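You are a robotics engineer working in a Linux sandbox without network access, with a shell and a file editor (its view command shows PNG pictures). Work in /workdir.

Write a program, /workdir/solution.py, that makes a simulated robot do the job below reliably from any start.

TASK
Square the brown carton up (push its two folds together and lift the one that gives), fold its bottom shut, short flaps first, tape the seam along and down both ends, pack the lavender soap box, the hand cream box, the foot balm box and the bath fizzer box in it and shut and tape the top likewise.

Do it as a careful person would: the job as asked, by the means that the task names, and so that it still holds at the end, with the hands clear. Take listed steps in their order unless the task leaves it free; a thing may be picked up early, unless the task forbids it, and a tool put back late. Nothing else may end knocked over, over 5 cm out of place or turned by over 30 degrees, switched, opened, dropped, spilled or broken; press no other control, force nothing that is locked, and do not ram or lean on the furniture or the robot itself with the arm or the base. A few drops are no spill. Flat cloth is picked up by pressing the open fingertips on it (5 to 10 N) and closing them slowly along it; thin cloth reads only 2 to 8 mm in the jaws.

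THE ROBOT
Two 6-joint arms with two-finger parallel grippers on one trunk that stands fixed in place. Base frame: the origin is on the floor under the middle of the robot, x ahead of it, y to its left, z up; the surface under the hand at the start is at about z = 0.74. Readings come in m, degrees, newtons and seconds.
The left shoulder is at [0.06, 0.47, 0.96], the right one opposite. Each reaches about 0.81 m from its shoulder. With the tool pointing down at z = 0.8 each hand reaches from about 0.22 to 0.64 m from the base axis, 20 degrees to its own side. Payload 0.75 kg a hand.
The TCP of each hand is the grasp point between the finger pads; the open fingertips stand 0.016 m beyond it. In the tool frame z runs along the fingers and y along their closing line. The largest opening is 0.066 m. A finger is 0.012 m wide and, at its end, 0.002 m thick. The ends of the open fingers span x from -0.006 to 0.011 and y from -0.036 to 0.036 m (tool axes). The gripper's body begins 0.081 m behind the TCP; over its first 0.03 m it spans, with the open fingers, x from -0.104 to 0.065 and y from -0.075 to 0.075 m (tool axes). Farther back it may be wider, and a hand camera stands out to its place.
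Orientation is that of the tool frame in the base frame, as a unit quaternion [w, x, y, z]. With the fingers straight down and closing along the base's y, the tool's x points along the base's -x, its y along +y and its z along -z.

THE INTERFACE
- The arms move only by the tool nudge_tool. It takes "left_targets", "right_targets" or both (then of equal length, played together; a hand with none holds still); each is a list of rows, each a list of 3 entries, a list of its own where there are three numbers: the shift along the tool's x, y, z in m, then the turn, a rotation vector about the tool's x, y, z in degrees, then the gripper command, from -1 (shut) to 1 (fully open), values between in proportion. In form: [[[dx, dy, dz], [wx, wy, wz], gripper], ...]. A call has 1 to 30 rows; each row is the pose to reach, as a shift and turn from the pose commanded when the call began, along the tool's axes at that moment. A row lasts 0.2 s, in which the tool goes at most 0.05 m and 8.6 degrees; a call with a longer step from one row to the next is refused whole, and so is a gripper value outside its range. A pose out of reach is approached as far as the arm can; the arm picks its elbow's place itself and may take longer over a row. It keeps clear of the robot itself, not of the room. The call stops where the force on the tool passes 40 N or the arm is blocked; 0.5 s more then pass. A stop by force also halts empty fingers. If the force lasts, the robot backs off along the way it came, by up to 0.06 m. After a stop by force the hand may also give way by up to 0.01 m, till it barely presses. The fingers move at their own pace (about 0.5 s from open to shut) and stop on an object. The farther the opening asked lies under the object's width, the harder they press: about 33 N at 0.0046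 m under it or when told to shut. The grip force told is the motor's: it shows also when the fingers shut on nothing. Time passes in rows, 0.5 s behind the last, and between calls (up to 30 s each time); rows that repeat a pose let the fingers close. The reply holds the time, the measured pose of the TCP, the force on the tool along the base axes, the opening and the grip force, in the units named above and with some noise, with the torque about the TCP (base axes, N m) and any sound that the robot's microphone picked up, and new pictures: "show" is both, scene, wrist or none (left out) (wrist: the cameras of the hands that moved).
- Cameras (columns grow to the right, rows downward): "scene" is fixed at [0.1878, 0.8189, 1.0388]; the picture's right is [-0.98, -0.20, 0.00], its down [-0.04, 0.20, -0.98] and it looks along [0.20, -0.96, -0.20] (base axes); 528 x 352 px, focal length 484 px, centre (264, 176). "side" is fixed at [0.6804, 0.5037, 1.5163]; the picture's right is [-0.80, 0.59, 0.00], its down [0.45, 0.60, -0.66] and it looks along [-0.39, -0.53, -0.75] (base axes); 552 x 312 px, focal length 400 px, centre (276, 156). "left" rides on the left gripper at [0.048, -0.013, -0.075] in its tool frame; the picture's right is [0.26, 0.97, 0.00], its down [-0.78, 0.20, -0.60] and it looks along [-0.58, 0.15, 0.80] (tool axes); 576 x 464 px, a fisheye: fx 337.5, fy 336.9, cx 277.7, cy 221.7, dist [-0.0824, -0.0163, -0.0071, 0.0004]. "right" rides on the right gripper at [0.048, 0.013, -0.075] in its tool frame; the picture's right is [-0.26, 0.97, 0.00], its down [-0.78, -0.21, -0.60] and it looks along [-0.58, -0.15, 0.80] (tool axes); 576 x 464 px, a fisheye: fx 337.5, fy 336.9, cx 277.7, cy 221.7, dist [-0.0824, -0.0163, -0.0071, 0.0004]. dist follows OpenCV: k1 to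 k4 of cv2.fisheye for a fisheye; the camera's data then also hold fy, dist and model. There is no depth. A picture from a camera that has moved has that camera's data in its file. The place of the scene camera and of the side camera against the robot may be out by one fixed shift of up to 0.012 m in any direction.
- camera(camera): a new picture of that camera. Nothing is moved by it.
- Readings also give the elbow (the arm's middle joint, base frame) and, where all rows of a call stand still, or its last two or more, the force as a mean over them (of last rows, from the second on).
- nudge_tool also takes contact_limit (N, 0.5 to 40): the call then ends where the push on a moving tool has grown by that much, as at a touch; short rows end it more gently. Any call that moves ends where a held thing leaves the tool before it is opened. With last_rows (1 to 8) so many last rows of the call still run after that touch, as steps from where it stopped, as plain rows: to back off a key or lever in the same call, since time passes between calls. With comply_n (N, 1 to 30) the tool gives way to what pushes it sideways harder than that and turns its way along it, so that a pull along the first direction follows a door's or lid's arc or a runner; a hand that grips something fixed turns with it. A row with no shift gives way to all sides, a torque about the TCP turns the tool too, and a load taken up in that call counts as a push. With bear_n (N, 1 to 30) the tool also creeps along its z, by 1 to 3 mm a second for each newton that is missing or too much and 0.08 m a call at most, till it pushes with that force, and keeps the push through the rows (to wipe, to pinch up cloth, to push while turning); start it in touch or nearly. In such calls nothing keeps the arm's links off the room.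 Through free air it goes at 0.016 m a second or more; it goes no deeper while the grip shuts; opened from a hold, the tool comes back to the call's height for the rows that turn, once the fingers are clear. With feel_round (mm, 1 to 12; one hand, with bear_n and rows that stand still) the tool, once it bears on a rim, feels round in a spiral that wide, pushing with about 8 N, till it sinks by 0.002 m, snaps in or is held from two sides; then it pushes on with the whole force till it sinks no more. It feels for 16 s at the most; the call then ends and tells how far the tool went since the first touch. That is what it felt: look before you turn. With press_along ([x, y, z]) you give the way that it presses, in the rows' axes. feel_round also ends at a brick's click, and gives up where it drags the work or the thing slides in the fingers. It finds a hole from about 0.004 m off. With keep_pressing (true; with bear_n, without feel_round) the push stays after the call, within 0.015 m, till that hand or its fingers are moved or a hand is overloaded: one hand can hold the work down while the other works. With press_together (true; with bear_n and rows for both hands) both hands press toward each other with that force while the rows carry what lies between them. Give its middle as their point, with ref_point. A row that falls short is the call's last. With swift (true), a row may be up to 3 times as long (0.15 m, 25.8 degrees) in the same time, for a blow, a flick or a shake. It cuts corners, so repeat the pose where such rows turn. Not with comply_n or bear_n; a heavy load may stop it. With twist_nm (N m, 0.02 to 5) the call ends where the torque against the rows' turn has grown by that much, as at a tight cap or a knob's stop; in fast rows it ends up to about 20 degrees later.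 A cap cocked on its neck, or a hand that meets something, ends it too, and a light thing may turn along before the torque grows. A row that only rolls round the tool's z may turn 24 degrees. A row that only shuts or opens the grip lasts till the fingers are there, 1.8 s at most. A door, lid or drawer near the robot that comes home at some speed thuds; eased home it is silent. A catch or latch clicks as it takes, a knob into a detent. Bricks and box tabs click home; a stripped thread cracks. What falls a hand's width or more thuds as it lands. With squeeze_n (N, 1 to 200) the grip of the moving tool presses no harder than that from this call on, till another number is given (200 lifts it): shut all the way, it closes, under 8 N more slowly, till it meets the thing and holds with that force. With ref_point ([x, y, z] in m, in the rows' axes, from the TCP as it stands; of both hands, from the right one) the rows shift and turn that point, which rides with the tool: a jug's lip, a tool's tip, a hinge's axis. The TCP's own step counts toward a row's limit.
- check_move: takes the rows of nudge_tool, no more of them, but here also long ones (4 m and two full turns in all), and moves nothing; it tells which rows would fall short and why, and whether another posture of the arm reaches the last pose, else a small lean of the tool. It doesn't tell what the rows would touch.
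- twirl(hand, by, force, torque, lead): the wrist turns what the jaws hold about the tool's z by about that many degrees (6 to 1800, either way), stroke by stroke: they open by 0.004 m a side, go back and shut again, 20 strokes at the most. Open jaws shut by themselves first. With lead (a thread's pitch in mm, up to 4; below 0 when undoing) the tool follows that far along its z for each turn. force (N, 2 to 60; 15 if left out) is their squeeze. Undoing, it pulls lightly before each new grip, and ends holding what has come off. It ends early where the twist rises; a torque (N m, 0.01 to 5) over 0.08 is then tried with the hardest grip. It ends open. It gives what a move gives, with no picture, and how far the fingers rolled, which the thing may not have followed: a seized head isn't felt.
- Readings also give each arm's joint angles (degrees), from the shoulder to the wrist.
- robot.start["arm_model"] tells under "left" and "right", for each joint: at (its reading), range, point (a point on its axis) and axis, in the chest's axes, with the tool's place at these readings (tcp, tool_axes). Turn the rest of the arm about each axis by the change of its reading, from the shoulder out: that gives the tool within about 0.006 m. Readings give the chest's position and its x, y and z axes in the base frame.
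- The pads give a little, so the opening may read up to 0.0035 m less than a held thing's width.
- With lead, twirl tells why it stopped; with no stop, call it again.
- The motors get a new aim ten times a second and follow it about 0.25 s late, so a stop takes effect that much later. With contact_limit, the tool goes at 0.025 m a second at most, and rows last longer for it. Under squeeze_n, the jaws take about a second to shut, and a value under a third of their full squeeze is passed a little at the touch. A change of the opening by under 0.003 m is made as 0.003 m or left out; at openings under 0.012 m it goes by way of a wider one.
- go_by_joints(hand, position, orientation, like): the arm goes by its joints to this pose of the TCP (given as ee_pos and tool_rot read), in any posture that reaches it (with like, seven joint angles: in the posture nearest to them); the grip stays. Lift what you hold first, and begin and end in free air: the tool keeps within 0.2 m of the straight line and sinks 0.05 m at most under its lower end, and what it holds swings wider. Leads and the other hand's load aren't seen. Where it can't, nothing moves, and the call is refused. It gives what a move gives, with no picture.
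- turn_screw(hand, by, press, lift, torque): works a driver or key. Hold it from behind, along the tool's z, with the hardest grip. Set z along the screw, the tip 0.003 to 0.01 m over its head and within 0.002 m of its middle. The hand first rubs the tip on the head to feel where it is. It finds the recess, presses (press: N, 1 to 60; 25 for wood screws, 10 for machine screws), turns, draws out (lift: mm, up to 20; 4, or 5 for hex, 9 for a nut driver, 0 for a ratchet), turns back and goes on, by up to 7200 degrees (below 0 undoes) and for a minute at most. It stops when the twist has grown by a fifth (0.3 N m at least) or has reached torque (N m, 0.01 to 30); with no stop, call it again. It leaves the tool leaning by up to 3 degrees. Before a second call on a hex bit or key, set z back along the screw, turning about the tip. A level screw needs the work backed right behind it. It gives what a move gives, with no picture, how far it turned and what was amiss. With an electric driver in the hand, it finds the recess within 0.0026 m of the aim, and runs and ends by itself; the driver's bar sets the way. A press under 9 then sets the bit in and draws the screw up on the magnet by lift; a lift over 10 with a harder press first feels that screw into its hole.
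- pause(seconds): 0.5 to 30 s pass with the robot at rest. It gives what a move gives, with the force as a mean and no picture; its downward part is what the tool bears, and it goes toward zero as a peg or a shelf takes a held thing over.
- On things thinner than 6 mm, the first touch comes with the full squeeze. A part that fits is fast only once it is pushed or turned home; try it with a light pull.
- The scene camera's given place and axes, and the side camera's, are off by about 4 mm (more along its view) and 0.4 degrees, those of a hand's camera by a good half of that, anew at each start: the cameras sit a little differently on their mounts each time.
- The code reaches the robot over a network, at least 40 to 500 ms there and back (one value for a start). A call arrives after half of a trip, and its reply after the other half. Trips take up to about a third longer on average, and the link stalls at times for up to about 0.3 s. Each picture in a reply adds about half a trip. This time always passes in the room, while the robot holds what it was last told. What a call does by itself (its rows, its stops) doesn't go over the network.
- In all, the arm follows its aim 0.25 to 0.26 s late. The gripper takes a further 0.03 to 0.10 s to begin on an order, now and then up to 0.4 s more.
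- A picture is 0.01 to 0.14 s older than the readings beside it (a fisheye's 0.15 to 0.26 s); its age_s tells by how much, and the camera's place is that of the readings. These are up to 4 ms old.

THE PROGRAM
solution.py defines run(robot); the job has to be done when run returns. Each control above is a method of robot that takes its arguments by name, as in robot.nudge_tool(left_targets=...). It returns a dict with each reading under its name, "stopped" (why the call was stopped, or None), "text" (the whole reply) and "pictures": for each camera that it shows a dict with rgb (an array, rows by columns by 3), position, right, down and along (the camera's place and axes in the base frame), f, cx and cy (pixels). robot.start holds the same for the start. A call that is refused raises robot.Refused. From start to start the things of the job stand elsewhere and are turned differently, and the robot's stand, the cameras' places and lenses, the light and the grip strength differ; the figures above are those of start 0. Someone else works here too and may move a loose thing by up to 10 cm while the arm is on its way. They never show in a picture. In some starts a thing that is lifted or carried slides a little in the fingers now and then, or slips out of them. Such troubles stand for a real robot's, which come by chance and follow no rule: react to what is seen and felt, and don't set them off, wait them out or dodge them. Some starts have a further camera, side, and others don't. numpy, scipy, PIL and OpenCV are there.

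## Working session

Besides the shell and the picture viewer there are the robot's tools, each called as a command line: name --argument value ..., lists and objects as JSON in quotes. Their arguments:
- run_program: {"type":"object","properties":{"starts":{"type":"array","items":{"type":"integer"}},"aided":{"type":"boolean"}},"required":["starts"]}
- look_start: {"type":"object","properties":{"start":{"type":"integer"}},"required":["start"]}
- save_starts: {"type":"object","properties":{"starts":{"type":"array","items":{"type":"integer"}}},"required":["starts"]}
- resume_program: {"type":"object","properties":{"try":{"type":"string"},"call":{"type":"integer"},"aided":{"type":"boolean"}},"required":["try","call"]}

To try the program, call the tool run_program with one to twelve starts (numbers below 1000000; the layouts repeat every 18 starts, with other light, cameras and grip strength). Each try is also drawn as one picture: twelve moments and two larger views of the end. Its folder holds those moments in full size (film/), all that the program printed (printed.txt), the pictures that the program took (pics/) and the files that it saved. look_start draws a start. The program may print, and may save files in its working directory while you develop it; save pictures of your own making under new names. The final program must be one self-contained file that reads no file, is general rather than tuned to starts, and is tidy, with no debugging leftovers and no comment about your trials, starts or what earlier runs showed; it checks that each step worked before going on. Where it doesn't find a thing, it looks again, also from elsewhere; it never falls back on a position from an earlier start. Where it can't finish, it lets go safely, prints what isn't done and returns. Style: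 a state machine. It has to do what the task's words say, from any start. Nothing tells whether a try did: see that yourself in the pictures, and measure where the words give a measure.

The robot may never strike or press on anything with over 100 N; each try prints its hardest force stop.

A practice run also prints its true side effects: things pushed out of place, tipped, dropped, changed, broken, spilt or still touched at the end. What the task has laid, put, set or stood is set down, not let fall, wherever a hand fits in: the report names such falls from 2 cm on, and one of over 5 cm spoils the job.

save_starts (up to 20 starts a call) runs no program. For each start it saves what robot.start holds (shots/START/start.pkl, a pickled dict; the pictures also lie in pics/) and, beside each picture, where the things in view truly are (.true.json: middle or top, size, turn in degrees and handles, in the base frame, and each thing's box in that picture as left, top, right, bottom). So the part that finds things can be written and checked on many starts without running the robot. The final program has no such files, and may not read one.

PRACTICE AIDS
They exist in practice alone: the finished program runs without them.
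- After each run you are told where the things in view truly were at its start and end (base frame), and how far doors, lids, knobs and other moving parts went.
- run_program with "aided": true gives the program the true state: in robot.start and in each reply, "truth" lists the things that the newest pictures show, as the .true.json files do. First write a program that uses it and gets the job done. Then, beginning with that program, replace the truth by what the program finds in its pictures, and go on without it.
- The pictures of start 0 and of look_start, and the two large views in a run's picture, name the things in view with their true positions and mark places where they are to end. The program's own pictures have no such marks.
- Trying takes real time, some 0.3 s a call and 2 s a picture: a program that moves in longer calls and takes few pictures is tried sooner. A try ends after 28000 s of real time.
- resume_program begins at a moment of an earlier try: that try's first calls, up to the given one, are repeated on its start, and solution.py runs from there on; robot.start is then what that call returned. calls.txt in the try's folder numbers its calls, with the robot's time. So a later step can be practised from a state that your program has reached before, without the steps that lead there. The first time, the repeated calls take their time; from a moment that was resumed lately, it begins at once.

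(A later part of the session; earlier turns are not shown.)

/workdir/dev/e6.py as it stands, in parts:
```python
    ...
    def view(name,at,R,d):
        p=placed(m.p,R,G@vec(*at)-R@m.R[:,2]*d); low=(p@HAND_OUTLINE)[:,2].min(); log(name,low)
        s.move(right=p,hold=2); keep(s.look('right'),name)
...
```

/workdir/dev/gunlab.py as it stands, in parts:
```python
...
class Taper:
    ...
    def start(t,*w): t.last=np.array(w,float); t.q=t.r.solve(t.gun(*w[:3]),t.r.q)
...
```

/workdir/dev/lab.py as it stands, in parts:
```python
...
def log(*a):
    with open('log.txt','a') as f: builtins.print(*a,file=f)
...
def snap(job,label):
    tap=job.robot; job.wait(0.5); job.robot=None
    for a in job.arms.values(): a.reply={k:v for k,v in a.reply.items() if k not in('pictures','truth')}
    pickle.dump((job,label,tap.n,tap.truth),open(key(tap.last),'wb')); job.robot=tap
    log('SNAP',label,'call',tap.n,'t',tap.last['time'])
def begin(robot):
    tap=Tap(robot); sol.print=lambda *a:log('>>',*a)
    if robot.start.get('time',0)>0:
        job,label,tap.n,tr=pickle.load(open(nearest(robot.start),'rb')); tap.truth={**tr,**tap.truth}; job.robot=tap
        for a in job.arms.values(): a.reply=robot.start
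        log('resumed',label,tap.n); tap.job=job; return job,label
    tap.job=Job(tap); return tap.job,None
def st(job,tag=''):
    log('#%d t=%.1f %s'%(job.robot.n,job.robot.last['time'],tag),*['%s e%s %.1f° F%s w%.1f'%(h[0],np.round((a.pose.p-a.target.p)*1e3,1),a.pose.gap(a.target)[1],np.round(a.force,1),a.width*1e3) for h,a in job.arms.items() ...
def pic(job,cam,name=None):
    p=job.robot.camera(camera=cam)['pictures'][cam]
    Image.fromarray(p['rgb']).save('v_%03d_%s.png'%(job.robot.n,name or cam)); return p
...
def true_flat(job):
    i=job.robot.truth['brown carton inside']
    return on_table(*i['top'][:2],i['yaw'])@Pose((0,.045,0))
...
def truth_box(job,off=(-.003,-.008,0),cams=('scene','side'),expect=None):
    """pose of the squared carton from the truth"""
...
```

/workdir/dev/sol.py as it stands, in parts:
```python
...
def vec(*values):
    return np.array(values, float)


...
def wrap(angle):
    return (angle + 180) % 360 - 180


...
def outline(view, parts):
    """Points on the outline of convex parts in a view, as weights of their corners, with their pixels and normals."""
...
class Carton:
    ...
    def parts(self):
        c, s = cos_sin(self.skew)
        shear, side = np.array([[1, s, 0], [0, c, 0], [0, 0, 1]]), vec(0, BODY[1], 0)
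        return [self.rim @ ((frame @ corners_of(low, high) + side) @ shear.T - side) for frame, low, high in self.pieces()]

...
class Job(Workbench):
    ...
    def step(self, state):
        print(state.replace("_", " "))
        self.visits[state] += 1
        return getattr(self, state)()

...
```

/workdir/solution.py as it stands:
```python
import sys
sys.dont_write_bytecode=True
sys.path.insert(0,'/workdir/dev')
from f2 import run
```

```bash
cd /workdir && cat src/70_bench.py
```

```text
# ----------------------------------------------------------- the workbench

PARKED = {"left": Pose((0.30, 0.42, 1.06), aim(0)), "right": Pose((0.30, -0.45, 1.06), aim(0))}
LOW_THINGS = Block(Pose(), (-1, -2, 0), (2, 2, TABLE + 0.06))


class Workbench(Rig):
    """The arms with what is known of the things on the table, and the ways to find, reach and shift these."""

    def __init__(self, robot):
        super().__init__(robot)
        self.table = self.flat = self.carton = self.tray = self.gun = None
        self.boxes, self.views, self.sightings = {}, [], []

    # Keeping clear.

    def obstacles(self, *without):
        """All that is not in a hand. Until the small things have been found, one layer stands for them."""
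        if self.gun is None:
            return [STAND, self.table, LOW_THINGS]
        things = {name: [Block(place, *box_block(BOXES[name]))] for name, place in self.boxes.items()}
        things["tray"] = [Block(self.tray, *TRAY_BLOCK)]
        things["tape gun"] = [Block(self.gun, *part) for part in GUN_PARTS]
        things["carton"] = self.carton.blocks() if self.carton else [Block(self.flat, *FLAT_BLOCK)]
        without += (self.left.holds, self.right.holds)
        return [STAND, self.table] + [block for name, blocks in things.items() if name not in without for block in blocks]

    def clearance(self, points, *without):
        return min(block.distance(points) for block in self.obstacles(*without))

    def ease(self, plan, *without, besides=()):
        """How comfortably a plan can be carried out: 1 is ample, 0 is not at all."""
        tracks = []
        for hand, _, poses in plan:
            tracks.append(best_track(self.arms[hand], poses))
            if tracks[-1] is None:
                return 0.0
        blocks, least = self.obstacles(*without) + list(besides), min(1.0, *map(comfort, tracks))
        for (hand, points, _), track in zip(plan, tracks):
            for q in track:
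                least = min(least, Space(self.arms[hand], blocks, points).room(q) / 0.015)
                if least <= 0:
                    return 0.0
        return least

    def space(self, hand):
        arm = self.arms[hand]
        return Space(arm, [TABLE_TOP] + self.obstacles(), np.vstack([hand_points(arm.opening), arm.load]), self.arms[OTHER[hand]])

    def travel(self, hand, goal):
        """Bring an arm round all obstacles into a posture. An idle other arm makes way if it has to."""
        route = self.space(hand).route(goal)
        other = self.arms[OTHER[hand]]
        if not route and not other.holds and other.target.gap(PARKED[other.hand])[0] > 0.02:
            self.park(other.hand)
            route = self.space(hand).route(goal)
        expect(route, f"the {hand} hand finds no way to {np.round(self.arms[hand].place(goal).p, 3)}")
        expect(not self.swing(hand, route), f"the {hand} hand met something on its way")

    def go(self, hand, poses, opening=None):
        """Bring a hand to the first of these poses, in a posture that reaches the others too."""
        track = best_track(self.arms[hand], poses)
        expect(track, f"the {hand} hand cannot reach {np.round(poses[0].p, 3)}")
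        if opening is not None and opening != self.arms[hand].opening:
            self.grip(hand, opening, 2)
        self.travel(hand, track[0])

    def park(self, hand):
        self.go(hand, [PARKED[hand]])

    def rise(self, *hands, height=0.06):
        """Stop pressing and go straight up."""
        self.move(**{hand: [self.arms[hand].pose, self.arms[hand].pose.shifted(0, 0, height)] for hand in hands}, speed=0.08)

    def work(self, touch, frame, *stages, **options):
        """Take both hands through some stages of a piece of work."""
        self.move(*both(touch, frame, *stages), **options)

    # Finding things.

    def inspect(self, hand, points, count=1):
        """Pictures of some points from different sides, taken with little travel."""
        arm, views = self.arms[hand], []
        if arm.opening != OPEN:
            self.grip(hand, OPEN, 2)
        postures = viewing_postures(self.space(hand), points, (0.23, 0.38), 30, 0.75)
        while postures and len(views) < count:
            self.travel(hand, min(postures, key=lambda q: np.abs(q - arm.q).max()))
            views.append(self.look(hand))
            postures = [q for q in postures if np.linalg.norm(arm.place(q).p - arm.target.p) > 0.1]
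        return views

    def sight(self, hand, name, count):
        """Look at the flat carton or the tray from several postures. Returns how many of the looks told its place."""
        shape, sight = {"flat": (flat_edges()[0][::6], sight_flat), "tray": (TRAY_SHAPE, sight_tray)}[name]
        place, found = getattr(self, name), 0
        self.grip(hand, OPEN, 1)
        space = self.space(hand)
        for q in telling_tour(space, viewing_postures(space, place @ shape, (0.21, 0.35), 70), count + 4):
            self.travel(hand, q)
            view = self.look(hand)
            self.views.append(view)
            camera = sight(view, place)
            if camera is not None:
                self.sightings.append(Sighting(hand, view.joints, view.mount, camera, name))
                found += 1
            if found == count:
                break
        self.park(hand)
        return found

    def forget(self, name):
        """The flat carton or the tray no longer lies where it was sighted."""
        self.sightings = [s._replace(place=f"{name} until {len(self.sightings)}") if s.place == name else s
                          for s in self.sightings]

    def learn(self):
        """Work out the arms' errors, and where the flat carton and the tray lie, from all sightings so far."""
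        self.sightings, (errors, places, _) = explain(self.sightings)
        for hand, arm in self.arms.items():
            arm.q = arm.q + errors[hand][:6] - arm.errors[:6]
            arm.errors = errors[hand]
        for view in self.views:
            view.pose = true_camera(view.hand, view.joints, view.mount, errors[view.hand])
        self.flat, self.tray = places.get("flat", self.flat), places.get("tray", self.tray)

    def find_tray(self, views):
        guess = max((spot_tray(view, self.tray.p, 0.3) for view in views), key=lambda found: found[1])[0]
        guess = moved(guess, 0, 0, 180 * (abs(wrap(guess.yaw - self.tray.yaw)) > 90))
        x, share, _ = fit_outline(views, is_not_mat, lambda x: [moved(guess, *x) @ TRAY_SHAPE], vec(0.02, 0.02, 6), crisp=False)
        expect(share > 0.4, "the tray does not show")
        self.tray = moved(guess, *x)

    def find_boxes(self, views, names):
        """Find these boxes on the tray or round it, with more pictures if need be."""
        for name in names:
            for reach in (0.17, 0.3, 0.4):
                place, score = find_box(views, BOXES[name], self.tray.p, reach, self.table)
                if score > 0.25:
                    break
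                views = self.inspect("left", self.tray @ TRAY_SHAPE, 3)
            expect(score > 0.25, f"the {name} does not show")
            self.boxes[name] = place

    def find_gun(self, views):
        """Find the tape gun in these pictures or in new ones."""
        for _ in range(3):
            place, share = max(map(spot_gun, views), key=lambda found: found[1], default=(None, 0))
            if share > 0.4:
                self.gun = fit_gun(views, place)[0]
                return
            views = self.inspect("right", (self.gun or on_table(0.44, -0.52, 0)) @ np.vstack(GUN_SHAPE), 2)
        raise Trouble("the tape gun does not show")

    def find_carton(self, skew=3.0):
        """Measure the opened carton with both cameras."""
        for _ in range(3):
            views = [view for hand in HANDS for view in self.inspect(hand, self.carton.points())]
            carton, share, _ = self.carton.fit(views, skew)
            if share < 0.55:
                carton, share, _ = self.carton.search(views, skew)
            if share > 0.45:
                self.carton = carton
                return
        raise Trouble("the carton does not stand as it should")

    def check_carton(self, *hands):
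        """Make sure that the carton has stayed in its place while the hands were on their way."""
        carton, share, count = self.carton.fit([self.look(hand) for hand in hands])
        expect(count < 30 or share > 0.3 and carton.rim.gap(self.carton.rim)[0] < 0.012, "the carton has been moved")

    # Shifting things.

    def slide(self, way, grips, force, *without):
        """Press on a thing and take it along a way. grips: for each hand, points on the thing and tool axes to choose from.

        Returns False, with nothing moved, if a hand cannot follow the way."""
        paths = {hand: easiest((dragging(way, point, R, force) for point, R in choices),
                               lambda path: self.ease([(hand, hand_points(SHUT), path)], *without))
                 for hand, choices in grips.items()}
        if not all(paths.values()):
            return False
        for hand, path in paths.items():
            self.go(hand, path, SHUT)
        self.move(**{hand: path[1] for hand, path in paths.items()}, speed=0.06)
        self.settle(*paths)
        self.move(**{hand: path[2] for hand, path in paths.items()}, speed=0.025, hold=1)
        self.move(**{hand: path[3:] for hand, path in paths.items()}, speed=0.06, turn=20, hold=1)
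        self.rise(*paths, height=0.07)
        return True

    def slide_tray(self, goal):
        """Slide the tray, with what is on it, by a fingertip near its middle."""
        own = ("tray", *self.boxes)
        way = slide_way(self.tray, goal, lambda place: self.clearance(place @ block_points(*TRAY_BLOCK), *own))
        expect(way, "there is no way to slide the tray")
        boxes = [Block(place, *box_block(BOXES[name])) for name, place in self.boxes.items()]
        spots = sorted(product(np.arange(-0.07, 0.071, 0.005), np.arange(-0.04, 0.041, 0.005), [TRAY_FLOOR]), key=np.linalg.norm)
        fingers = hand_points(SHUT)
        for hand, gap in product(HANDS, (0.008, 0.004)):
            axes = [aim(heading, 8, roll) for heading in (SIDE[hand] * 45, SIDE[hand] * 90, 0) for roll in (90, -90, 180)]
            grips = ((spot, R) for spot in spots for R in axes
                     if all(box.distance(placed(FINGERTIP, R, self.tray @ spot) @ fingers) > gap for box in boxes))
            if self.slide(way, {hand: islice(grips, 60)}, 12, *own):
                self.boxes = {name: goal @ self.tray.inv() @ place for name, place in self.boxes.items()}
                self.tray = goal
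                return
        raise Trouble("neither hand can slide the tray")

    def pinch(self, hands, flaps, rims, bend=0):
        """Take the carton by a flap, lead it through some rims and let go. Returns False if no hand can."""
        plan = easiest(pinching_plans(self.carton, hands, flaps, rims, bend), lambda plan: self.ease(plan, "carton"))
        if not plan:
            return False
        hand, _, path = plan[0]
        arm = self.arms[hand]
        self.park(OTHER[hand])
        self.go(hand, path, OPEN)
        self.check_carton(hand)
        self.move(**{hand: path[1]}, speed=0.05)
        self.settle(hand, within=0.003)
        self.grip(hand, SHUT)
        expect(arm.width > 0.0005, "the fingers missed the flap")
        stopped = self.move(**{hand: path[2:-1]}, speed=0.07, turn=22, hold=1)
        self.grip(hand, OPEN, 3)
        self.move(**{hand: arm.target @ Pose((0, 0, -0.036))}, speed=0.06)
        expect(not stopped, f"moving the carton was stopped: {stopped}")
        self.carton = self.carton.at(standing(rims[-1], self.carton.depth))
        return True

    def carton_room(self, rim):
        """How well the carton would stand there: 1 is well on the table and clear of everything."""
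        carton = self.carton.at(rim)
        return min(self.table.depth([rim.p]) / 0.01 - 5, self.clearance(carton.points(), "carton") / 0.015)

    def carry_carton(self, goal):
        """Take the carton by a flap to a place, or as far toward it as one grip reaches."""
        carton, loaded = self.carton, len(self.boxes) < len(BOXES)
        way = slide_way(carton.rim, goal, lambda rim: self.clearance(carton.at(rim).points(), "carton"))
        expect(way, "there is no way for the carton")
        upright = [k for k in range(4) if abs(carton.angles[k]) < 30]
        for count in (10, 8, 6, 4, 2):
            lifted = [rim.shifted(0, 0, 0.002 if loaded else 0.008) for rim in [carton.rim] + way[:count]]
            if self.pinch(HANDS, upright, [carton.rim] + lifted + [way[count - 1].shifted(0, 0, -0.001)]):
                return
        raise Trouble("neither hand can move the carton")

    def place_carton(self, ease, best, turns=range(-20, 21, 5)):
        """Unless ease(carton) is good where it stands, bring the carton to the nearest place to the best one where it is."""
        def worth(rim):
            value = ease(self.carton.at(rim))
            return value > 0 and min(value, self.carton_room(rim))

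        self.carton = self.carton.facing(best.yaw)
        if worth(self.carton.rim) > 0.6:
            return
        places = [moved(best, x, y, yaw) for x in np.arange(-0.09, 0.1, 0.01) for y in np.arange(-0.1, 0.1, 0.0125) for yaw in turns]
        goal = easiest((standing(place, self.carton.depth) for place in by_distance(places, best)), worth)
        expect(goal, "there is no place on the table for the next step")
        for _ in range(4):
            self.carry_carton(goal)
            self.find_carton()
            self.carton = self.carton.facing(best.yaw)
            if worth(self.carton.rim) > 0.3 * worth(goal):
                return
        raise Trouble("the carton could not be brought to its place")
```

```bash
cd /workdir && cat src/80_job.py
```

```text
# ----------------------------------------------------------------- the job

SQUARING_PLACE, CREASING_PLACE = on_table(0.39, -0.05, -90), on_table(0.38, -0.1, 110)
CLOSING_PLACE, PACKING_PLACE = on_table(0.375, -0.11, 165), on_table(0.32, 0.01, 185)


class Job(Workbench):
    """The state machine. Each state is a method that returns the name of the next one."""

    def __init__(self, robot):
        super().__init__(robot)
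        self.tray_home = None
        self.visits = Counter()

    def step(self, state):
        print(state.replace("_", " "))
        self.visits[state] += 1
        return getattr(self, state)()

    def survey(self):
        """Look over the table from high up and find the flat carton and the tray roughly."""
        self.views, self.sightings = [], []
        for y, tilt in ((0.16, -20), (0.16, -38), (0.44, -20)):
            self.move(Pose((0.28, y, 1.08), aim(0, tilt)), Pose((0.28, -y - 0.04, 1.08), aim(0, tilt)), speed=0.2)
            self.views += [self.look(hand) for hand in HANDS]
        (self.flat, flat_score), (self.tray, tray_score) = (max(map(spot, self.views), key=lambda found: found[1])
                                                            for spot in (spot_flat, spot_tray))
        expect(min(flat_score, tray_score) > 0.25, "the flat carton or the tray does not show")
        self.table = Table(self.views, [self.flat @ corners_of(*FLAT_BLOCK), self.tray @ TRAY_SHAPE])
        return "calibrate"

    def calibrate(self):
        """Learn how far the motors' readings are out: the right arm's from the flat carton, the left's from the tray."""
        expect(self.sight("right", "flat", 9) > 4, "the right camera cannot make out the flat carton")
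        expect(self.sight("left", "tray", 9) > 4, "the left camera cannot make out the tray")
        self.learn()
        return "take_stock"

    def take_stock(self):
        """Find the tape gun and the boxes, and map the free part of the table."""
        self.find_gun([view for view in self.views if view.hand == "right"])
        self.table = Table(self.views, [self.flat @ corners_of(*FLAT_BLOCK), self.tray @ TRAY_SHAPE]
                           + [self.gun @ corners_of(*part) for part in GUN_PARTS])
        self.find_boxes([view for view in self.views if view.hand == "left"][-5:], BOXES)
        self.tray_home = self.tray
        return "clear_tray"

    def clear_tray(self):
        """Slide the tray to the left, out of the carton's way."""
        def room(tray):
            return min(self.clearance(tray @ block_points(*TRAY_BLOCK), "tray", *BOXES) / 0.02, self.table.depth([tray.p]) / 0.005 - 17)

        x, y = self.tray.p[:2]
        goals = [on_table(a, b, self.tray.yaw) for b in np.arange(0.34, y + 0.04, -0.015)
                 for a in sorted(np.arange(0.34, 0.52, 0.02), key=lambda a: abs(a - np.clip(x, 0.38, 0.44)))]
        goal = easiest(goals, room)
        if goal:
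            self.forget("tray")
            self.slide_tray(goal)
            views = self.inspect("left", self.tray @ TRAY_SHAPE, 3)
            self.find_tray(views)
            self.find_boxes(views, BOXES)
        return "align_flat"

    def squaring_ease(self, flat):
        lying = Carton(flat @ LYING, ON_FLAPS)
        room = min(self.clearance(flat @ block_points(*FLAT_BLOCK), "carton") / 0.015, 
                   self.table.depth(flat @ [(NEAR_FOLD, 0, 0), (FAR_FOLD, 0, 0)]) / 0.01 - 7)
        ease = room > 0 and min(room, self.ease(squaring_plan(flat) + straightening_plan(flat, 40), "carton"))
        plans = pinching_plans(lying, ["right"], [0], swinging_up(lying, CREASING_PLACE @ Pose(R=rot_z(180))), SWING_BEND)
        return ease and min(ease, max((self.ease(plan, "carton") for plan in plans), default=0))

    def align_flat(self):
        """Drag the flat carton to where both hands can work on its folds."""
        places = [moved(SQUARING_PLACE, x, y, yaw) for x in np.arange(-0.09, 0.12, 0.015) for y in np.arange(-0.135, 0.1, 0.015)
                  for yaw in (0, -10, 10, -20, 20)]
        goal = easiest(by_distance(places, SQUARING_PLACE), self.squaring_ease)
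        expect(goal, "there is no room to square the carton")
        if self.squaring_ease(self.flat) < 0.5 * self.squaring_ease(goal):
            way = slide_way(self.flat, goal, lambda place: self.clearance(place @ block_points(*FLAT_BLOCK), "carton"))
            expect(way, "there is no way to drag the flat carton")
            axes = {hand: [aim(SIDE[hand] * heading, tilt, roll) for tilt in (25, 12, 35) for heading in (70, 40, 90) for roll in (180, 90, -90)]
                    for hand in HANDS}
            self.forget("flat")
            if self.slide([self.flat] + way, {hand: product([(x, 0, FLAT_TOP)], axes[hand]) for hand, x in zip(HANDS, (-0.03, 0.17))}, 10, "carton"):
                self.flat = goal
            else:
                way = [Pose(place.p + (place.R - self.flat.R) @ FLAT_MIDDLE, self.flat.R) for place in [self.flat] + way[:9]]
                expect(self.slide(way, {"right": product([FLAT_MIDDLE], axes["right"])}, 10, "carton"), "the flat carton is out of reach")
                self.flat = way[-1]
        return "sight_flat"

    def sight_flat(self):
        """Let both cameras see the flat carton, which also ties the two arms' errors together."""
        self.park("left")
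        found = [self.sight(hand, "flat", 3) for hand in HANDS[::-1]]
        expect(found[0], "the flat carton does not show")
        self.learn()
        return "open_flat" if found[1] and self.squaring_ease(self.flat) > 0 else "align_flat"

    def open_flat(self):
        """Push the two folds together and lift the far one, which gives."""
        flat, force = self.flat, 6 + 4 * self.visits["open_flat"]
        for (hand, _, poses), opening in zip(squaring_plan(flat), (SHUT, OPEN)):
            self.go(hand, poses, opening)
        self.move(backstop(flat, -0.109, 0.02), poke(flat, 0.248, 0.02), speed=0.06)
        self.settle(*HANDS)
        self.move(backstop(flat, -0.109, 0.0025, 0, 4), poke(flat, 0.248, 0.007, 0, 7), speed=0.025)
        touches = backstop(flat, -0.09, 0.0025, 10, 4), poke(flat, 0.248, 0.007, 3, 7)
        self.move(*touches, speed=0.02)
        near, far = ((flat.inv() @ (self.arms[hand].pose @ touch.point))[0] for hand, touch in zip(HANDS, touches))
        expect(abs(far - near - 0.337) < 0.012, "the fingers are not on both folds")
        self.move(backstop(flat, near, 0.0025, max(0.7 * force, 10), 5), poke(flat, far - 0.001, 0.025, force, 1), speed=0.03, hold=1)
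        self.move(backstop(flat, near, 0.0025, force / 2, 4), [lift_fold(flat, near, a, force) for a in (25, 45, 65, 90)], speed=0.04)
        self.move(backstop(flat, near, 0.0025, 0, 3), [lift_fold(flat, near, a, 2) for a in (75, 60, 45, 33)], speed=0.06)
        self.move(backstop(flat, near - 0.04, 0.05), lift_fold(flat, near, 33, 0).shifted(flat.R @ (0.03, 0, 0.05)), speed=0.08)
        self.carton = Carton(flat @ Pose((near - NEAR_FOLD, 0, 0)) @ LYING, ON_FLAPS, skew=49)
        try:
            self.find_carton(skew=12)
        except Trouble:
            self.carton = None
            raise
        return "straighten"

    def straighten(self):
        """Bend the walls well past square, so that they spring back to it."""
        flat, first = self.carton.rim @ LYING.inv(), min(90 - self.carton.skew, 80)
        for (hand, _, poses), opening in zip(straightening_plan(flat, first), (SHUT, OPEN)):
            self.go(hand, poses, opening)
        self.move(backstop(flat, -0.112, 0.004), straddle(flat, NEAR_FOLD, first, back=0.02, up=0.005), speed=0.05)
        self.move(backstop(flat, NEAR_FOLD, 0.0025, 2, 4), speed=0.025)
        stages = [(angle, 7, 3) for angle in np.linspace(first + 5, 85, 4)] + [(94, 8, 5), (94, 7, 18)]
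        self.move(backstop(flat, NEAR_FOLD, 0.0025, 5, 4), [straddle(flat, NEAR_FOLD, *stage) for stage in stages], speed=0.06)
        self.move([backstop(flat, x, z) for x, z in ((-0.12, 0.015), (-0.16, 0.09), (-0.2, 0.16))], speed=0.12)
        angle = 94
        for stages in (((100, 5, 18), (112, 3, 16)),) + (((124, 1, 12), (136, 1, 12)),) * 3:
            flat = flat.shifted(self.right.miss(straddle(flat, NEAR_FOLD, angle)) * (1, 1, 0))
            self.move(right=[straddle(flat, NEAR_FOLD, max(a, angle), *forces) for a, *forces in stages], speed=0.05)
            height = (self.right.pose @ UPPER_FINGER)[2] - TABLE - 2 * BOARD
            angle = max(180 - np.degrees(np.arcsin(min(1, height / WIDTH))), 104)
            if angle > 132:
                break
        self.wait(4)
        flat = flat.shifted(self.right.miss(straddle(flat, NEAR_FOLD, angle)) * (1, 1, 0))
        self.move(right=[straddle(flat, NEAR_FOLD, a, 0, 2) for a in (125, 112, 100, 88)] + [straddle(flat, NEAR_FOLD, 86, up=0.06)], speed=0.05)
        self.carton = Carton(flat @ LYING, ON_FLAPS)
        self.find_carton(skew=10)
        expect(abs(self.carton.skew) < 9, "the carton is not square yet")
        self.carton = self.carton.squared()
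        return "stand_up"

    def stand_up(self):
        """Swing the lying carton up by a flap, bottom upward."""
        carton = self.carton
        for yaw, y, x in product((-70, -90), (-0.1, -0.14, -0.06, -0.19), (0.38, 0.35, 0.42)):
            rims = swinging_up(carton, on_table(x, y, yaw))
            if (self.carton_room(rims[-1]) > 0.5 and all(self.clearance(carton.at(rim).points(), "carton") > 0.01 for rim in rims[2:])
                    and self.pinch(["right"], [0], rims, SWING_BEND)):
                self.find_carton()
                return "fold_short_flaps"
        raise Trouble("the lying carton is out of reach")

    def closing_ease(self, carton):
        """For the bottom: long flaps, tape and turning over. For the top, where it cannot be moved in between: all flaps and tape."""
        plan = folding_plan(carton.rim, min(carton.angles[::2]) - 5) + taping_plan(carton.rim)
        if carton.depth == ON_BOTTOM:
            return self.ease(creasing_plan(carton) + plan, "carton")
        shut = Carton(carton.rim, carton.depth, [90] * 4)
        swept = np.vstack([shut.at(flipped(shut, angle, 0.02)).points() for angle in (45, 90, 135)])
        return min(self.ease(plan + flipping_plan(shut), "carton"), self.clearance(swept, "carton") / 0.015)

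    def fold_short_flaps(self):
        """Fold both short flaps in and crease them, so that they stay down."""
        if self.carton.depth == ON_FLAPS:
            self.place_carton(lambda carton: self.ease(creasing_plan(carton), "carton"), CREASING_PLACE)
        else:
            self.place_carton(self.closing_ease, CLOSING_PLACE)
        carton = self.carton
        for hand, _, poses in creasing_plan(carton):
            self.go(hand, poses, 0.054)
        self.work(crease, carton, (0, 0.055, 0.054, 0.015), speed=0.06)
        self.settle(*HANDS, within=0.003)
        self.work(crease, carton, *[(angle, radius, 0.054, 0, force) for angle, radius, force in (
            (0, 0.055, 0), (20, 0.052, 2), (45, 0.048, 3), (70, 0.044, 5), (90, 0.04, 6), (110, 0.038, 6))], speed=0.05)
        for angle, opening in ((130, 0.036), (150, 0.024), (160, 0.016)):
            self.work(crease, carton, (angle, 0.036, opening, 0, 7), opening=opening, speed=0.02, hold=2, squeeze_n=15)
        self.wait(5)
        self.work(crease, carton, (130, 0.036, 0.054), (90, 0.04, 0.054), (50, 0.05, 0.054, 0.02), opening=0.054, speed=0.06, squeeze_n=200)
        self.rise(*HANDS, height=0.045)
        self.carton.angles[1::2] = 90
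        return "fold_long_flaps"

    def fold_long_flaps(self):
        """Fold both long flaps over and leave the left hand holding them down."""
        self.find_carton()
        if self.carton.depth == ON_FLAPS:
            self.place_carton(self.closing_ease, CLOSING_PLACE)
        rim, first = self.carton.rim, min(self.carton.angles[::2]) - 5
        for (hand, _, poses), opening in zip(folding_plan(rim, first), (OPEN, SHUT)):
            self.go(hand, poses, opening)
        self.work(fold, rim, (first, 0.055, 0.015), speed=0.06)
        self.settle(*HANDS, within=0.003)
        self.work(fold, rim, *[(angle, np.interp(angle, (35, 90), (0.055, 0.043)), 0, np.interp(angle, (-60, 35, 90), (0, 4, 8)))
                               for angle in np.linspace(first + 10, 90, 8)], speed=0.05)
        expect(all(self.arms[hand].miss(fold(rim, hand, 90, 0.043))[2] < 0.012 for hand in HANDS), "the long flaps do not go down")
        self.move([hold_seam(rim, *stage) for stage in ((0, 7, 7), (42, 7, 7), (42, 0, 15))], turn=20, hold=1)
        self.left.holds = "flaps"
        self.carton.angles[::2] = 90
        self.move(right=[fold(rim, "right", 90, 0.04, 0.01), fold(rim, "right", 90, 0.04, 0.06).shifted(rim.R @ (0, 0.04, 0))], speed=0.06)
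        return "fetch_gun"

    def fetch_gun(self):
        """Take the tape gun by its handle."""
        for _ in range(3):
            grasp = self.gun @ GUN_GRASP
            self.go("right", [grasp.shifted(0, 0, 0.09), grasp], OPEN)
            place, share = fit_gun([self.look("right")], self.gun)
            if share > 0.4 and place.gap(self.gun)[0] < 0.015:
                break
            self.find_gun([])
        else:
            raise Trouble("the tape gun does not lie where it was seen")
        self.gun, grasp = place, place @ GUN_GRASP
        self.move(right=grasp.shifted(0, 0, 0.04), speed=0.06, opening=0.05)
        self.settle("right")
        self.move(right=grasp, speed=0.04)
        self.settle("right")
        self.grip("right", SHUT, 6)
        expect(abs(self.right.width - HANDLE_WIDTH) < 0.005, "the fingers are not on the gun's handle")
        self.right.holds, self.right.load = "tape gun", GUN_LOAD
        self.move(right=grasp.shifted(0, 0, 0.12), speed=0.05, hold=2)
        return "tape"

    def tape(self):
        """Lead the gun up the far wall, along the seam and down the near wall, and cut the tape."""
        rim = self.carton.rim
        self.go("right", taping_plan(rim)[0][2])
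        stroke = Stroke(self, rim, (-0.15, -0.03, -3, 0, 0))
        level, upright, free = vec(1, 1, 0), vec(0, 1, 1), vec(1, 1, 1)
        stroke.run((-0.135, -0.04, -3, 0, 0))
        stroke.correct(free)
        for z in (-0.04, -0.015, 0.006):
            stroke.run((-END_WALL, z, -3, 4, 0), speed=0.018)
            stroke.correct(upright)
        stroke.run((-0.108, SEAM, -3, 2, -1), (-0.095, SEAM, -3, 1, -5), speed=0.018)
        for x in (-0.08, -0.045, -0.012):
            stroke.run((x, SEAM, -3, 1, -7))
            stroke.correct(level)
        self.rise("left", height=0.075)
        self.move([hold_down(rim, 0.06), hold_down(rim, 0, 3), hold_down(rim, 0, 12)], speed=0.06, hold=1)
        for x in (0.03, 0.07, 0.1):
            stroke.run((x, SEAM, -3, 1, -7))
            stroke.correct(level)
        return "tape_end"

    def tape_end(self):
        return None

    def return_gun(self):
        """Lay the tape gun back where it was."""
        grasp = self.gun @ GUN_GRASP
        self.go("right", [grasp.shifted(0, 0, 0.14), grasp])
        self.move(right=grasp, speed=0.05, hold=1)
        self.grip("right", 0.05, 3)
        self.right.holds, self.right.load = None, NO_LOAD
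        self.rise("right", height=0.1)
        self.rise("left")
        self.left.holds = None
        return "turn_over" if self.carton.depth == ON_FLAPS else "clear_carton"

    def turn_over(self):
        """Squeeze the carton between the hands and turn it onto its taped bottom."""
        self.find_carton()
        carton = self.carton
        for (hand, _, poses), opening in zip(flipping_plan(carton), (SHUT, OPEN)):
            self.go(hand, poses, opening)
        self.settle(*HANDS)
        self.work(flip, carton, (0, 0), (0, 0, 0, 8), speed=0.03, hold=1)
        self.work(flip, carton, *[(angle, 0.02, 0, 8) for angle in range(0, 181, 10)], speed=0.08, turn=25)
        self.work(flip, carton, (180, -0.002, 0, 8), speed=0.04, hold=1)
        self.work(flip, carton, (180, 0, 0.04), speed=0.05)
        self.carton = Carton(standing(carton.rim, ON_BOTTOM), ON_BOTTOM)
        self.find_carton()
        return "spread_flaps"

    def packing_ease(self, carton):
        ease = self.ease(packing_plan(carton.rim), "carton")
        blocks = Carton(carton.rim, carton.depth, (-75, 0, -75, 0)).blocks()
        for name, place in self.boxes.items():
            ease = ease and min(ease, max(self.ease(plan, "carton", "tray", *BOXES, besides=blocks)
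                                          for plan in picking_plans(place, BOXES[name])))
        return ease

    def spread_flaps(self):
        """Bend the long top flaps outward, to make room for the hand."""
        self.place_carton(lambda carton: self.ease(spreading_plan(carton.rim), "carton") and self.packing_ease(carton),
                          PACKING_PLACE, range(-70, 41, 10))
        rim = self.carton.rim
        for hand, _, poses in spreading_plan(rim):
            self.go(hand, poses, OPEN)
        self.settle(*HANDS, within=0.003)
        self.work(spread, rim, (0, 0.05, 0.012), speed=0.04)
        self.work(spread, rim, *[(angle, 0.05, 0, min(angle / 30, 4)) for angle in range(10, 151, 20)], speed=0.05)
        self.work(spread, rim, *[(angle,) for angle in range(130, 49, -20)], speed=0.06)
        self.rise(*HANDS, height=0.08)
        self.carton.angles[::2] = -80
        self.find_carton()
        expect(max(self.carton.angles[::2]) < -60, "the long flaps stand in the way")
        return "pack"

    def pack(self):
        """Set the next box into the carton."""
        name = next(iter(self.boxes))
        box, arm, seat = BOXES[name], self.left, box_seat(self.carton.rim, BOXES[name])
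        self.park("right")
        for _ in range(3):
            plans = sorted(picking_plans(self.boxes[name], box), key=lambda plan: plan[0][2][1].gap(seat)[1])
            plan = easiest(plans, lambda plan: 3 * self.ease(plan, name, "tray"))
            expect(plan, f"the {name} is out of reach")
            self.go("left", plan[0][2], OPEN)
            place, score = match_top([self.look("left")], box, self.boxes[name], 0.012, range(-6, 7, 2))
            if score > 0.25:
                break
            self.find_boxes([], [name])
        else:
            raise Trouble(f"the {name} does not lie where it was seen")
        grasp = place @ self.boxes[name].inv() @ plan[0][2][1]
        self.move(grasp.shifted(0, 0, 0.03), speed=0.06, opening=box_opening(box))
        self.settle("left")
        self.move(grasp, speed=0.04)
        self.settle("left")
        self.grip("left", SHUT, 7, squeeze_n=12)
        expect(abs(arm.width - box.size[1]) < 0.006, f"the fingers are not on the {name}")
        arm.holds, arm.load = name, box_grasp(box).inv() @ block_points(*box_block(box))
        self.move(grasp.shifted(0, 0, 0.08), speed=0.08, hold=1)
        self.go("left", [seat.shifted(0, 0, 0.12), seat])
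        self.settle("left", within=0.003)
        self.move(seat.shifted(0, 0, 0.02), speed=0.06)
        self.settle("left", within=0.003)
        self.move(seat, speed=0.03, hold=1)
        self.settle("left", within=0.003)
        self.grip("left", box.size[1] + 0.008, 3, squeeze_n=200)
        arm.holds, arm.load = None, NO_LOAD
        del self.boxes[name]
        self.move(seat.shifted(0, 0, 0.12), speed=0.08)
        if self.boxes:
            return "pack"
        self.find_carton()
        return "fold_short_flaps"

    def clear_carton(self):
        """Slide the finished carton away from where the tray belongs."""
        self.find_carton()
        carton, home = self.carton, Block(self.tray_home, *TRAY_BLOCK)

        def room(rim):
            return min(self.carton_room(rim), home.distance(carton.at(rim).points()) / 0.025)

        if room(carton.rim) < 0.5:
            shifts = sorted(product(np.arange(-0.04, 0.13, 0.02), np.arange(-0.26, 0, 0.02), [0]), key=np.linalg.norm)
            goal = easiest((carton.rim.shifted(shift) for shift in shifts), room)
            expect(goal, "there is no room for the finished carton")
            grips = product([(0, 0, BOARD)], [aim(heading, 20, roll) for heading in (60, 30, 90) for roll in (180, 90, -90)])
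            expect(self.slide([carton.rim.toward(goal, t) for t in (0, 0.5, 1)], {"right": grips}, 12, "carton"), "the carton is out of reach")
            self.carton = carton.at(goal)
            self.find_carton()
        return "return_tray"

    def return_tray(self):
        """Slide the tray back to where it stood."""
        for _ in range(3):
            self.find_tray(self.inspect("left", self.tray @ TRAY_SHAPE, 2))
            if self.tray.gap(self.tray_home)[0] < 0.025:
                return "finish"
            self.slide_tray(Pose(self.tray_home.p, self.tray.R))
        raise Trouble("the tray is not back in its place")

    def finish(self):
        for hand in HANDS:
            self.park(hand)
        return None


def run(robot):
    job, state = Job(robot), "survey"
    while state:
        state = job.step(state)
```

```bash
cd /workdir && cat dev/lab.py dev/f1.py dev/dry.py tmp/out.sh tmp/use.sh tmp/build.sh tmp/ed.py
```

```text
"""dev harness: call counting, truth log, snapshots for resume_program"""
import pickle, builtins, os, time
import numpy as np
import sol
from sol import *
from PIL import Image
np.set_printoptions(precision=3,suppress=True,linewidth=170)
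def log(*a):
    with open('log.txt','a') as f: builtins.print(*a,file=f)
class Tap:
    def __init__(s,robot):
        s._r=robot; s.start=robot.start; s.Refused=robot.Refused; s.n=0; s.truth={}; s.fresh=set(); s.last=robot.start; s.verbose=True
        s.take(robot.start)
    def take(s,r):
        if r.get('pictures') and 'truth' in r:
            s.truth.update({t['name']:t for t in r['truth']}); s.fresh={t['name'] for t in r['truth']}
        if 'right_ee_pos' in r: s.last=r
    def __getattr__(s,name):
        f=getattr(s._r,name)
        def g(**kw):
            s.n+=1
            try: r=f(**kw)
            except s.Refused as e:
                log('   REFUSED',s.n,name,e); raise
            s.take(r)
            if name!='camera' and getattr(s,'job',None) and not r.get('stopped'):
                with open('rec.txt','a') as f_:
                    for h,a in s.job.arms.items():
                        old=a.reply; a.reply=r; qr=a.read_joints(); a.reply=old; qs=inverse(h,a.sent,qr)
                        if qs is not None: builtins.print(s.n,int(h=='right'),*np.round(np.r_[qs,qr,r[h+'_ft_force'],r[h+'_ft_torque']],3),file=f_)
            if name!='camera':
                extra=[l for l in r['text'].split('\n') if l.strip() and not l.startswith(('time','left_','right_','chest','left joints allow','right joints allow','stops so far'))]
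                if extra and s.verbose: log('   !',s.n,' | '.join(extra)[:330])
            return r
        return g
def key(r): return '/workdir/snaps/%.1f_%s.pkl'%(r['time'],'_'.join('%.3f'%x for x in list(r['right_ee_pos'])+list(r['left_ee_pos'])))
def nearest(r):
    import glob
    me=np.r_[r['time']*.002,r['right_ee_pos'],r['left_ee_pos']]
    def d(f):
        v=np.array([float(x) for x in os.path.basename(f)[:-4].split('_')]); v[0]*=.002
        return round(np.abs(v-me).max()/.0015),-os.path.getmtime(f)
    f=min(glob.glob('/workdir/snaps/*.pkl'),key=d); assert d(f)[0]<3,(f,d(f)); return f
def snap(job,label):
    tap=job.robot; job.wait(0.5); job.robot=None
    for a in job.arms.values(): a.reply={k:v for k,v in a.reply.items() if k not in('pictures','truth')}
    pickle.dump((job,label,tap.n,tap.truth),open(key(tap.last),'wb')); job.robot=tap
    log('SNAP',label,'call',tap.n,'t',tap.last['time'])
def begin(robot):
    tap=Tap(robot); sol.print=lambda *a:log('>>',*a)
    if robot.start.get('time',0)>0:
        job,label,tap.n,tr=pickle.load(open(nearest(robot.start),'rb')); tap.truth={**tr,**tap.truth}; job.robot=tap
        for a in job.arms.values(): a.reply=robot.start
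        log('resumed',label,tap.n); tap.job=job; return job,label
    tap.job=Job(tap); return tap.job,None
def st(job,tag=''):
    log('#%d t=%.1f %s'%(job.robot.n,job.robot.last['time'],tag),*['%s e%s %.1f° F%s w%.1f'%(h[0],np.round((a.pose.p-a.target.p)*1e3,1),a.pose.gap(a.target)[1],np.round(a.force,1),a.width*1e3) for h,a in job.arms.items()])
def pic(job,cam,name=None):
    p=job.robot.camera(camera=cam)['pictures'][cam]
    Image.fromarray(p['rgb']).save('v_%03d_%s.png'%(job.robot.n,name or cam)); return p
def carton(job,cams=('side',),tag=''):
    fr=set(); tap=job.robot
    for c in cams: pic(job,c,c+('_'+tag if tag else '')); fr|=tap.fresh
    t=tap.truth; c=t.get('brown carton',{})
    log('   carton#%d'%tap.n,tag,'' if 'brown carton' in fr else 'STALE',c.get('centre'),c.get('yaw'),c.get('tilt'),' '.join('%s=%d'%(''.join(w[0] for w in n.split()[2:]),t[n]['now']) for n in sorted(fr) if 'now' in t[n]))
def keep(view,name):
    Image.fromarray(view.rgb).save('v_%s.png'%name); pickle.dump(view,open('v_%s.pkl'%name,'wb'))
def true_flat(job):
    i=job.robot.truth['brown carton inside']
    return on_table(*i['top'][:2],i['yaw'])@Pose((0,.045,0))
def steps(job,state,until=None):
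    """run the state machine with a snapshot before each state"""
    first=True
    while state is not None and state!=until:
        if not first: snap(job,state)
        first=False; t0=time.process_time()
        state=job.step(state); log('   cpu %.1f'%(time.process_time()-t0))
    if state is not None: snap(job,state)
    return state
def truth_things(job,off=(-.003,-.008,0)):
    t=job.robot.truth; job.things={}
    for a in job.arms.values():
        if not hasattr(a,'load'): a.load=np.zeros((0,3))
    for n,x in t.items():
        if 'size' in x and 'centre' in x and 'brown' not in n:
            fr=Pose(np.array(x['centre'])+off,rot_z(x['yaw'])); h=np.array(x['size'])/2
            if 'leaflet' in n:
                job.things[n]=[Block(fr@Pose((0,-h[1],-h[2]),rot_x(-32)),(-h[0],0,0),(h[0],.2,.32))]
            else: job.things[n]=[Block(fr,-h,h)]
def truth_box(job,off=(-.003,-.008,0),cams=('scene','side'),expect=None):
    """pose of the squared carton from the truth"""
    if expect is not None and type(job.robot._r).__name__=='Fake': return expect
    seen={}
    for c in cams:
        pic(job,c); seen.update({n:job.robot.truth[n] for n in job.robot.fresh})
    P={n[13:] or 'front wall':np.array(x['centre'])+off for n,x in seen.items() if n.startswith('brown') and 'centre' in x}
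    M={'front wall':(0,.0717,0),'back wall':(0,-.0717,0),'left wall':(-.1017,0,0),'right wall':(.1017,0,0)}
    A=[M[n] for n in M if n in P]; B=[P[n] for n in M if n in P]
    for w in ('front','back','left','right'):
        for e,sg in (('top',1),('bottom',-1)):
            n='brown carton %s %s flap'%(w,e)
            if n in seen and 'pivot' in seen[n]:
                m=np.array(M[w+' wall']); A.append(m*(.07/.0717 if w in('front','back') else .1/.1017)+(0,0,sg*(.0505 if w in('front','back') else .047))); B.append(np.array(seen[n]['pivot'])+off)
    A,B=np.array(A),np.array(B); R=Rotation.align_vectors(B-B.mean(0),A-A.mean(0))[0].as_matrix(); box=Pose(B.mean(0)-R@A.mean(0),R)
    log('   box#%d'%job.robot.n,box.p,'yaw %.1f'%box.yaw,'up',box.R[2],'rms %.1f'%(1e3*np.std(box@A-B)),' '.join('%s=%d'%(''.join(w[0] for w in n.split()[2:]),x['now']) for n,x in sorted(seen.items()) if 'now' in x))
    return box
from lab import *
def run(robot):
    s,label=begin(robot); s.robot.verbose=False
    try: steps(s,'survey','take_stock')
    except Trouble as e: log('TROUBLE',e); snap(s,'trouble')
    for c in ('scene',): pic(s,c)
    t=s.robot.truth; F=true_flat(s)
    log('flat',(s.flat.p-F.p)*1e3,s.flat.yaw-F.yaw,'tray',(s.tray.p-t['grey gift tray']['centre'])*1e3,wrap(2*(s.tray.yaw-t['grey gift tray']['yaw']))/2)
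    s.robot,tap=None,s.robot; pickle.dump((s,tap.truth),open('job.pkl','wb'))
"""planning dry run on pickled layouts: python3 dev/dry.py run k"""
import sys,time,os; sys.dont_write_bytecode=True; sys.path.insert(0,'/workdir/dev')
import sol
from sol import *
import fake,pickle,lab
np.set_printoptions(precision=3,suppress=True,linewidth=170)
SOFT=('fingers','long flaps do','not square')
def expect_(c,m):
    if not c and not any(w in m for w in SOFT): raise Trouble(m)
sol.expect=expect_
class Dry(Job):
    def look(s,hand): s.wait(); return None
    def inspect(s,hand,points,count=1):
        v=Job.inspect(s,hand,points,count)
        if len(v)<count: print('    FEW VIEWS',hand,len(v))
        return v
    def find_carton(s,skew=3):
        for h in HANDS: s.inspect(h,s.carton.points())
    def check_carton(s,*h): pass
    def find_tray(s,v): pass
    def sight(s,hand,name,count): s.park(hand); return count
    def learn(s): pass
    def find_boxes(s,v,n):
        if not s.boxes: Job.find_boxes(s,v,n)
    def carry_carton(s,goal):
        a=s.carton.rim; Job.carry_carton(s,goal); print('    carry',a.p,round(a.yaw),'->',s.carton.rim.p,round(s.carton.rim.yaw),'goal',goal.p,round(goal.yaw))
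    def pinch(s,h,f,rims,b=0):
        r=Job.pinch(s,h,f,rims,b)
        if r: print('    pinched to',rims[-1].p,round(rims[-1].yaw))
        return r
    def slide(s,way,grips,*a):
        r=Job.slide(s,way,grips,*a); print('    slide',list(grips),way[0].p,round(way[0].yaw),'->',way[-1].p,round(way[-1].yaw),r); return r
    def tape_end(s): s.rise('right',height=.1); return 'return_gun'
if __name__=='__main__':
  for k in sys.argv[2:]:
    j,t=pickle.load(open(f'/workdir/runs/{sys.argv[1]}_start{k}/job.pkl','rb')); f=fake.Fake('start1')
    f.cmd={h:a.sent for h,a in j.arms.items()}; f.q={h:a.read_joints() for h,a in j.arms.items()}
    s=Dry(f); s.__dict__.update({n:v for n,v in j.__dict__.items() if n not in('robot','things')})
    for a in s.arms.values(): a.holds=None
    state='take_stock'; print('=== layout',k); f0,m0=sol.fit_gun,sol.match_top
    try:
      while state:
        t0=time.process_time(); r0=f.r['time']; sol.print=lambda *a:None; was=state; state=s.step(state)
        if was=='take_stock': sol.fit_gun=lambda v,g:(g,1); sol.match_top=lambda v,b,n,*a:(n,1); print('  gun',s.gun.p,round(s.gun.yaw),'table',s.table.outline[:,0].min(0),s.table.outline[:,0].max(0))
        extra=''
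        if was=='sight_flat': extra=s.squaring_ease(s.flat)
        if was=='fold_long_flaps': extra=s.closing_ease(s.carton)
        print('  %s cpu %.0f robot %.0f'%(was,time.process_time()-t0,f.r['time']-r0),extra)
        if s.visits[was]>6: raise Trouble('loop')
    except Trouble as e: print('  TROUBLE in',state,e)
    s.robot=None; pickle.dump((s,state),open(f'/tmp/dry{k}.pkl','wb')); sol.fit_gun,sol.match_top=f0,m0
#!/bin/bash
# out.sh cols scale [glob]: newest run's log and montage
d=$(ls -d /workdir/runs/* | sort | tail -1); cut -c1-${W:-190} $d/log.txt; python3 /workdir/tmp/mont.py /workdir/tmp/a.png $1 $2 $d/${3:-v_*.png}
#!/bin/bash
printf "import sys\nsys.dont_write_bytecode=True\nsys.path.insert(0,'/workdir/dev')\nfrom $1 import run\n" > /workdir/solution.py
#!/bin/bash
cd /workdir; cat src/*.py > dev/sol.py
def sub(f,a,b,n=1):
    import glob
    f=glob.glob('/workdir/src/%s*'%f)[0] if not f.startswith('/') else f
    s=open(f).read(); assert s.count(a)==n,(f,a,s.count(a)); open(f,'w').write(s.replace(a,b))
def between(f,a,b,new):
    "replace from the start of a up to the start of b"
    import glob
    f=glob.glob('/workdir/src/%s*'%f)[0] if not f.startswith('/') else f
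    s=open(f).read(); assert s.count(a)==1,(f,a,s.count(a)); i=s.index(a); j=s.index(b,i+1) if b else len(s); open(f,'w').write(s[:i]+new+s[j:])
```

```bash
cd /workdir && cat > dev/g1.py <<'EOF'
"""run the real states with logging; settings in dev/cfg.py"""
from lab import *
import cfg, traceback
J=None
def wrap_method(cls,name,after):
    f=getattr(cls,name)
    def g(*a,**k):
        r=f(*a,**k); after(r,*a,**k); return r
    setattr(cls,name,g)
def draw(view,parts,name):
    im=np.ascontiguousarray(view.rgb).copy()
    for p in outline(view,parts)[1]: cv2.circle(im,(int(p[0]),int(p[1])),1,(255,0,0),-1)
    Image.fromarray(im).save(name)
def fitted(r,c,views,*a,**k):
    n=J.robot.n
    log('   fit#%d'%n,r[0].rim.p,'yaw %.1f skew %.1f'%(r[0].rim.yaw,r[0].skew),np.round(r[0].angles),'share %.2f n %d'%r[1:],'moved',np.round(1e3*(r[0].rim.p-c.rim.p)[:2]))
    if not os.path.exists('fit_%03d.pkl'%n): pickle.dump((c,views,J.robot.truth),open('fit_%03d.pkl'%n,'wb'))
    for v in views: draw(v,r[0].parts(),'f_%03d_%s.png'%(n,v.hand))
def things(job,tag):
    tap=job.robot; cams=[c for c in ('side','scene') if c in CAMS]
    pic(job,cams[0],tag); t=tap.truth; fr=tap.fresh
    if job.carton is None and job.flat is not None:
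        F=true_flat(job); log('   flat true',F.p,'%.1f'%F.yaw,'est-true',np.round((job.flat.p-F.p)*1e3),'%.1f'%(job.flat.yaw-F.yaw))
    elif job.carton is not None:
        try: truth_box(job,off=(0,0,0),cams=cams[:1])
        except Exception as e: log('   no truth box',e)
        c=job.carton; log('   est centre',c.rim@vec(0,0,-.0505),'yaw %.1f skew %.1f'%(c.rim.yaw,c.skew),np.round(c.angles))
    if tag in ('take_stock','clear_tray','return_tray','pack'):
        g=t['grey gift tray']; log('   tray true',g['centre'],g['yaw'],'est-true',np.round((job.tray.p-g['centre'])*1e3))
        for n,p in job.boxes.items(): log('   ',n,t[n]['centre'],t[n]['yaw'],np.round((p.p-t[n]['centre'])[:2]*1e3),'%.0f'%(wrap(4*(p.yaw-t[n]['yaw']))/4))
def run(robot):
    global J,CAMS
    J,label=begin(robot); J.robot.verbose=cfg.VERBOSE
    CAMS=getattr(J,'cams',None) or list(robot.start['pictures']); J.cams=CAMS
    wrap_method(Carton,'fit',fitted)
    if hasattr(cfg,'hook'): cfg.hook(J,globals())
    state=getattr(cfg,'FROM',None) or label or 'survey'; first=True
    try:
        while state and (first or state not in cfg.UNTIL):
            if not first: snap(J,state)
            first=False; t0=time.process_time(); was=state
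            state=J.step(state); log('   cpu %.1f'%(time.process_time()-t0))
            if was not in ('survey','fetch_gun','tape'): things(J,was)
        if state: snap(J,state)
    except (Trouble,robot.Refused) as e:
        log('TROUBLE',e,[l.strip() for l in traceback.format_exc().split('\n') if 'sol.py' in l and ' in ' in l][-4:]); st(J); things(J,'trouble')
    except Exception: log(traceback.format_exc())
EOF
cat > dev/cfg.py <<'EOF'
VERBOSE=True
UNTIL=['open_flat']
EOF
bash tmp/build.sh; bash tmp/use.sh g1; cat dev/fake.py | head -60
```

```text
"""kinematic dry run: python3 dev/fake.py <module> <snap time prefix | startN>"""
import sys,glob,pickle,os,importlib
sys.dont_write_bytecode=True
sys.path.insert(0,'/workdir/dev')
from sol import *
import lab
class Fake:
    class Refused(Exception): pass
    def __init__(s,which):
        base=pickle.load(open('/workdir/shots/%s/start.pkl'%(which[5:] if which.startswith('start') else 1),'rb')); s.pics=base['pictures']; s.truth=[]
        if which.startswith('start'):
            s.r=dict(base); j=Rig.__new__(Rig); j.arms={h:Arm(h,base) for h in HANDS}
        else:
            f=max(glob.glob('/workdir/snaps/%s_*'%which),key=os.path.getmtime); j,_,_,tr=pickle.load(open(f,'rb')); s.r=dict(j.arms['left'].reply); s.truth=list(tr.values())
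        s.cmd={h:a.sent for h,a in j.arms.items()}; s.q={h:a.read_joints() for h,a in j.arms.items()}
        s.mount={h:Arm(h,base).read_pose().inv()@camera_pose(base['pictures'][h]) for h in HANDS}
        s.start=dict(s.r,truth=s.truth)
    def reply(s):
        for h in HANDS:
            x,y,z,w=Rotation.from_matrix(s.cmd[h].R).as_quat(); s.r[h+'_ee_pos']=s.cmd[h].p.tolist(); s.r[h+'_tool_rot']=[w,x,y,z]
            s.r[h+'_joint angles']=np.insert(s.q[h]*JOINT_SIGN[h],2,0).tolist()
        return dict(s.r,stopped=None,text='',pictures={})
    def nudge_tool(s,**kw):
        for h in HANDS:
            rows=kw.get(h+'_targets')
            if not rows: continue
            assert len(rows)<=30
            p0=last=s.cmd[h]
            for sh,rv,g in rows:
                p=p0@Pose(sh,from_rotvec(rv)); d,a=last.gap(p)
                if d>.05 or a>8.6: raise s.Refused('step %.3f %.1f'%(d,a))
                q=inverse(h,p,s.q[h])
                if q is not None:
                    if np.abs(q-s.q[h]).max()>25: print('JOINT JUMP',h,np.round(s.q[h]),np.round(q))
                    s.q[h]=q
                last=p
            s.cmd[h]=last; s.r[h+'_width']=max((g+1)*.033,0); n=len(rows)
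        s.r['time']+=.2*n+.7; return s.reply()
    def pause(s,seconds): s.r['time']+=seconds; return s.reply()
    def go_by_joints(s,hand,position,orientation,like=None):
        w,x,y,z=orientation; s.cmd[hand]=Pose(position,Rotation.from_quat([x,y,z,w]).as_matrix())
        s.q[hand]=inverse(hand,s.cmd[hand],np.delete(like,2)*JOINT_SIGN[hand]); return s.reply()
    def camera(s,camera):
        p=dict(s.pics.get(camera,s.pics['scene']))
        if camera in HANDS:
            c=s.cmd[camera]@s.mount[camera]; p.update(position=c.p,right=c.R[:,0],down=c.R[:,1],along=c.R[:,2])
        return dict(pictures={camera:p},text='',stopped=None,truth=s.truth)
if __name__=='__main__':
    os.makedirs('/tmp/fake',exist_ok=True); os.chdir('/tmp/fake'); open('log.txt','w').close()
    lab.snap=lambda *a:None
    m=importlib.import_module(sys.argv[1]); m.snap=lab.snap
    f=Fake(sys.argv[2]); t0=f.r['time']; m.run(f); print('dry run ok, %.0f s'%(f.r['time']-t0))
```

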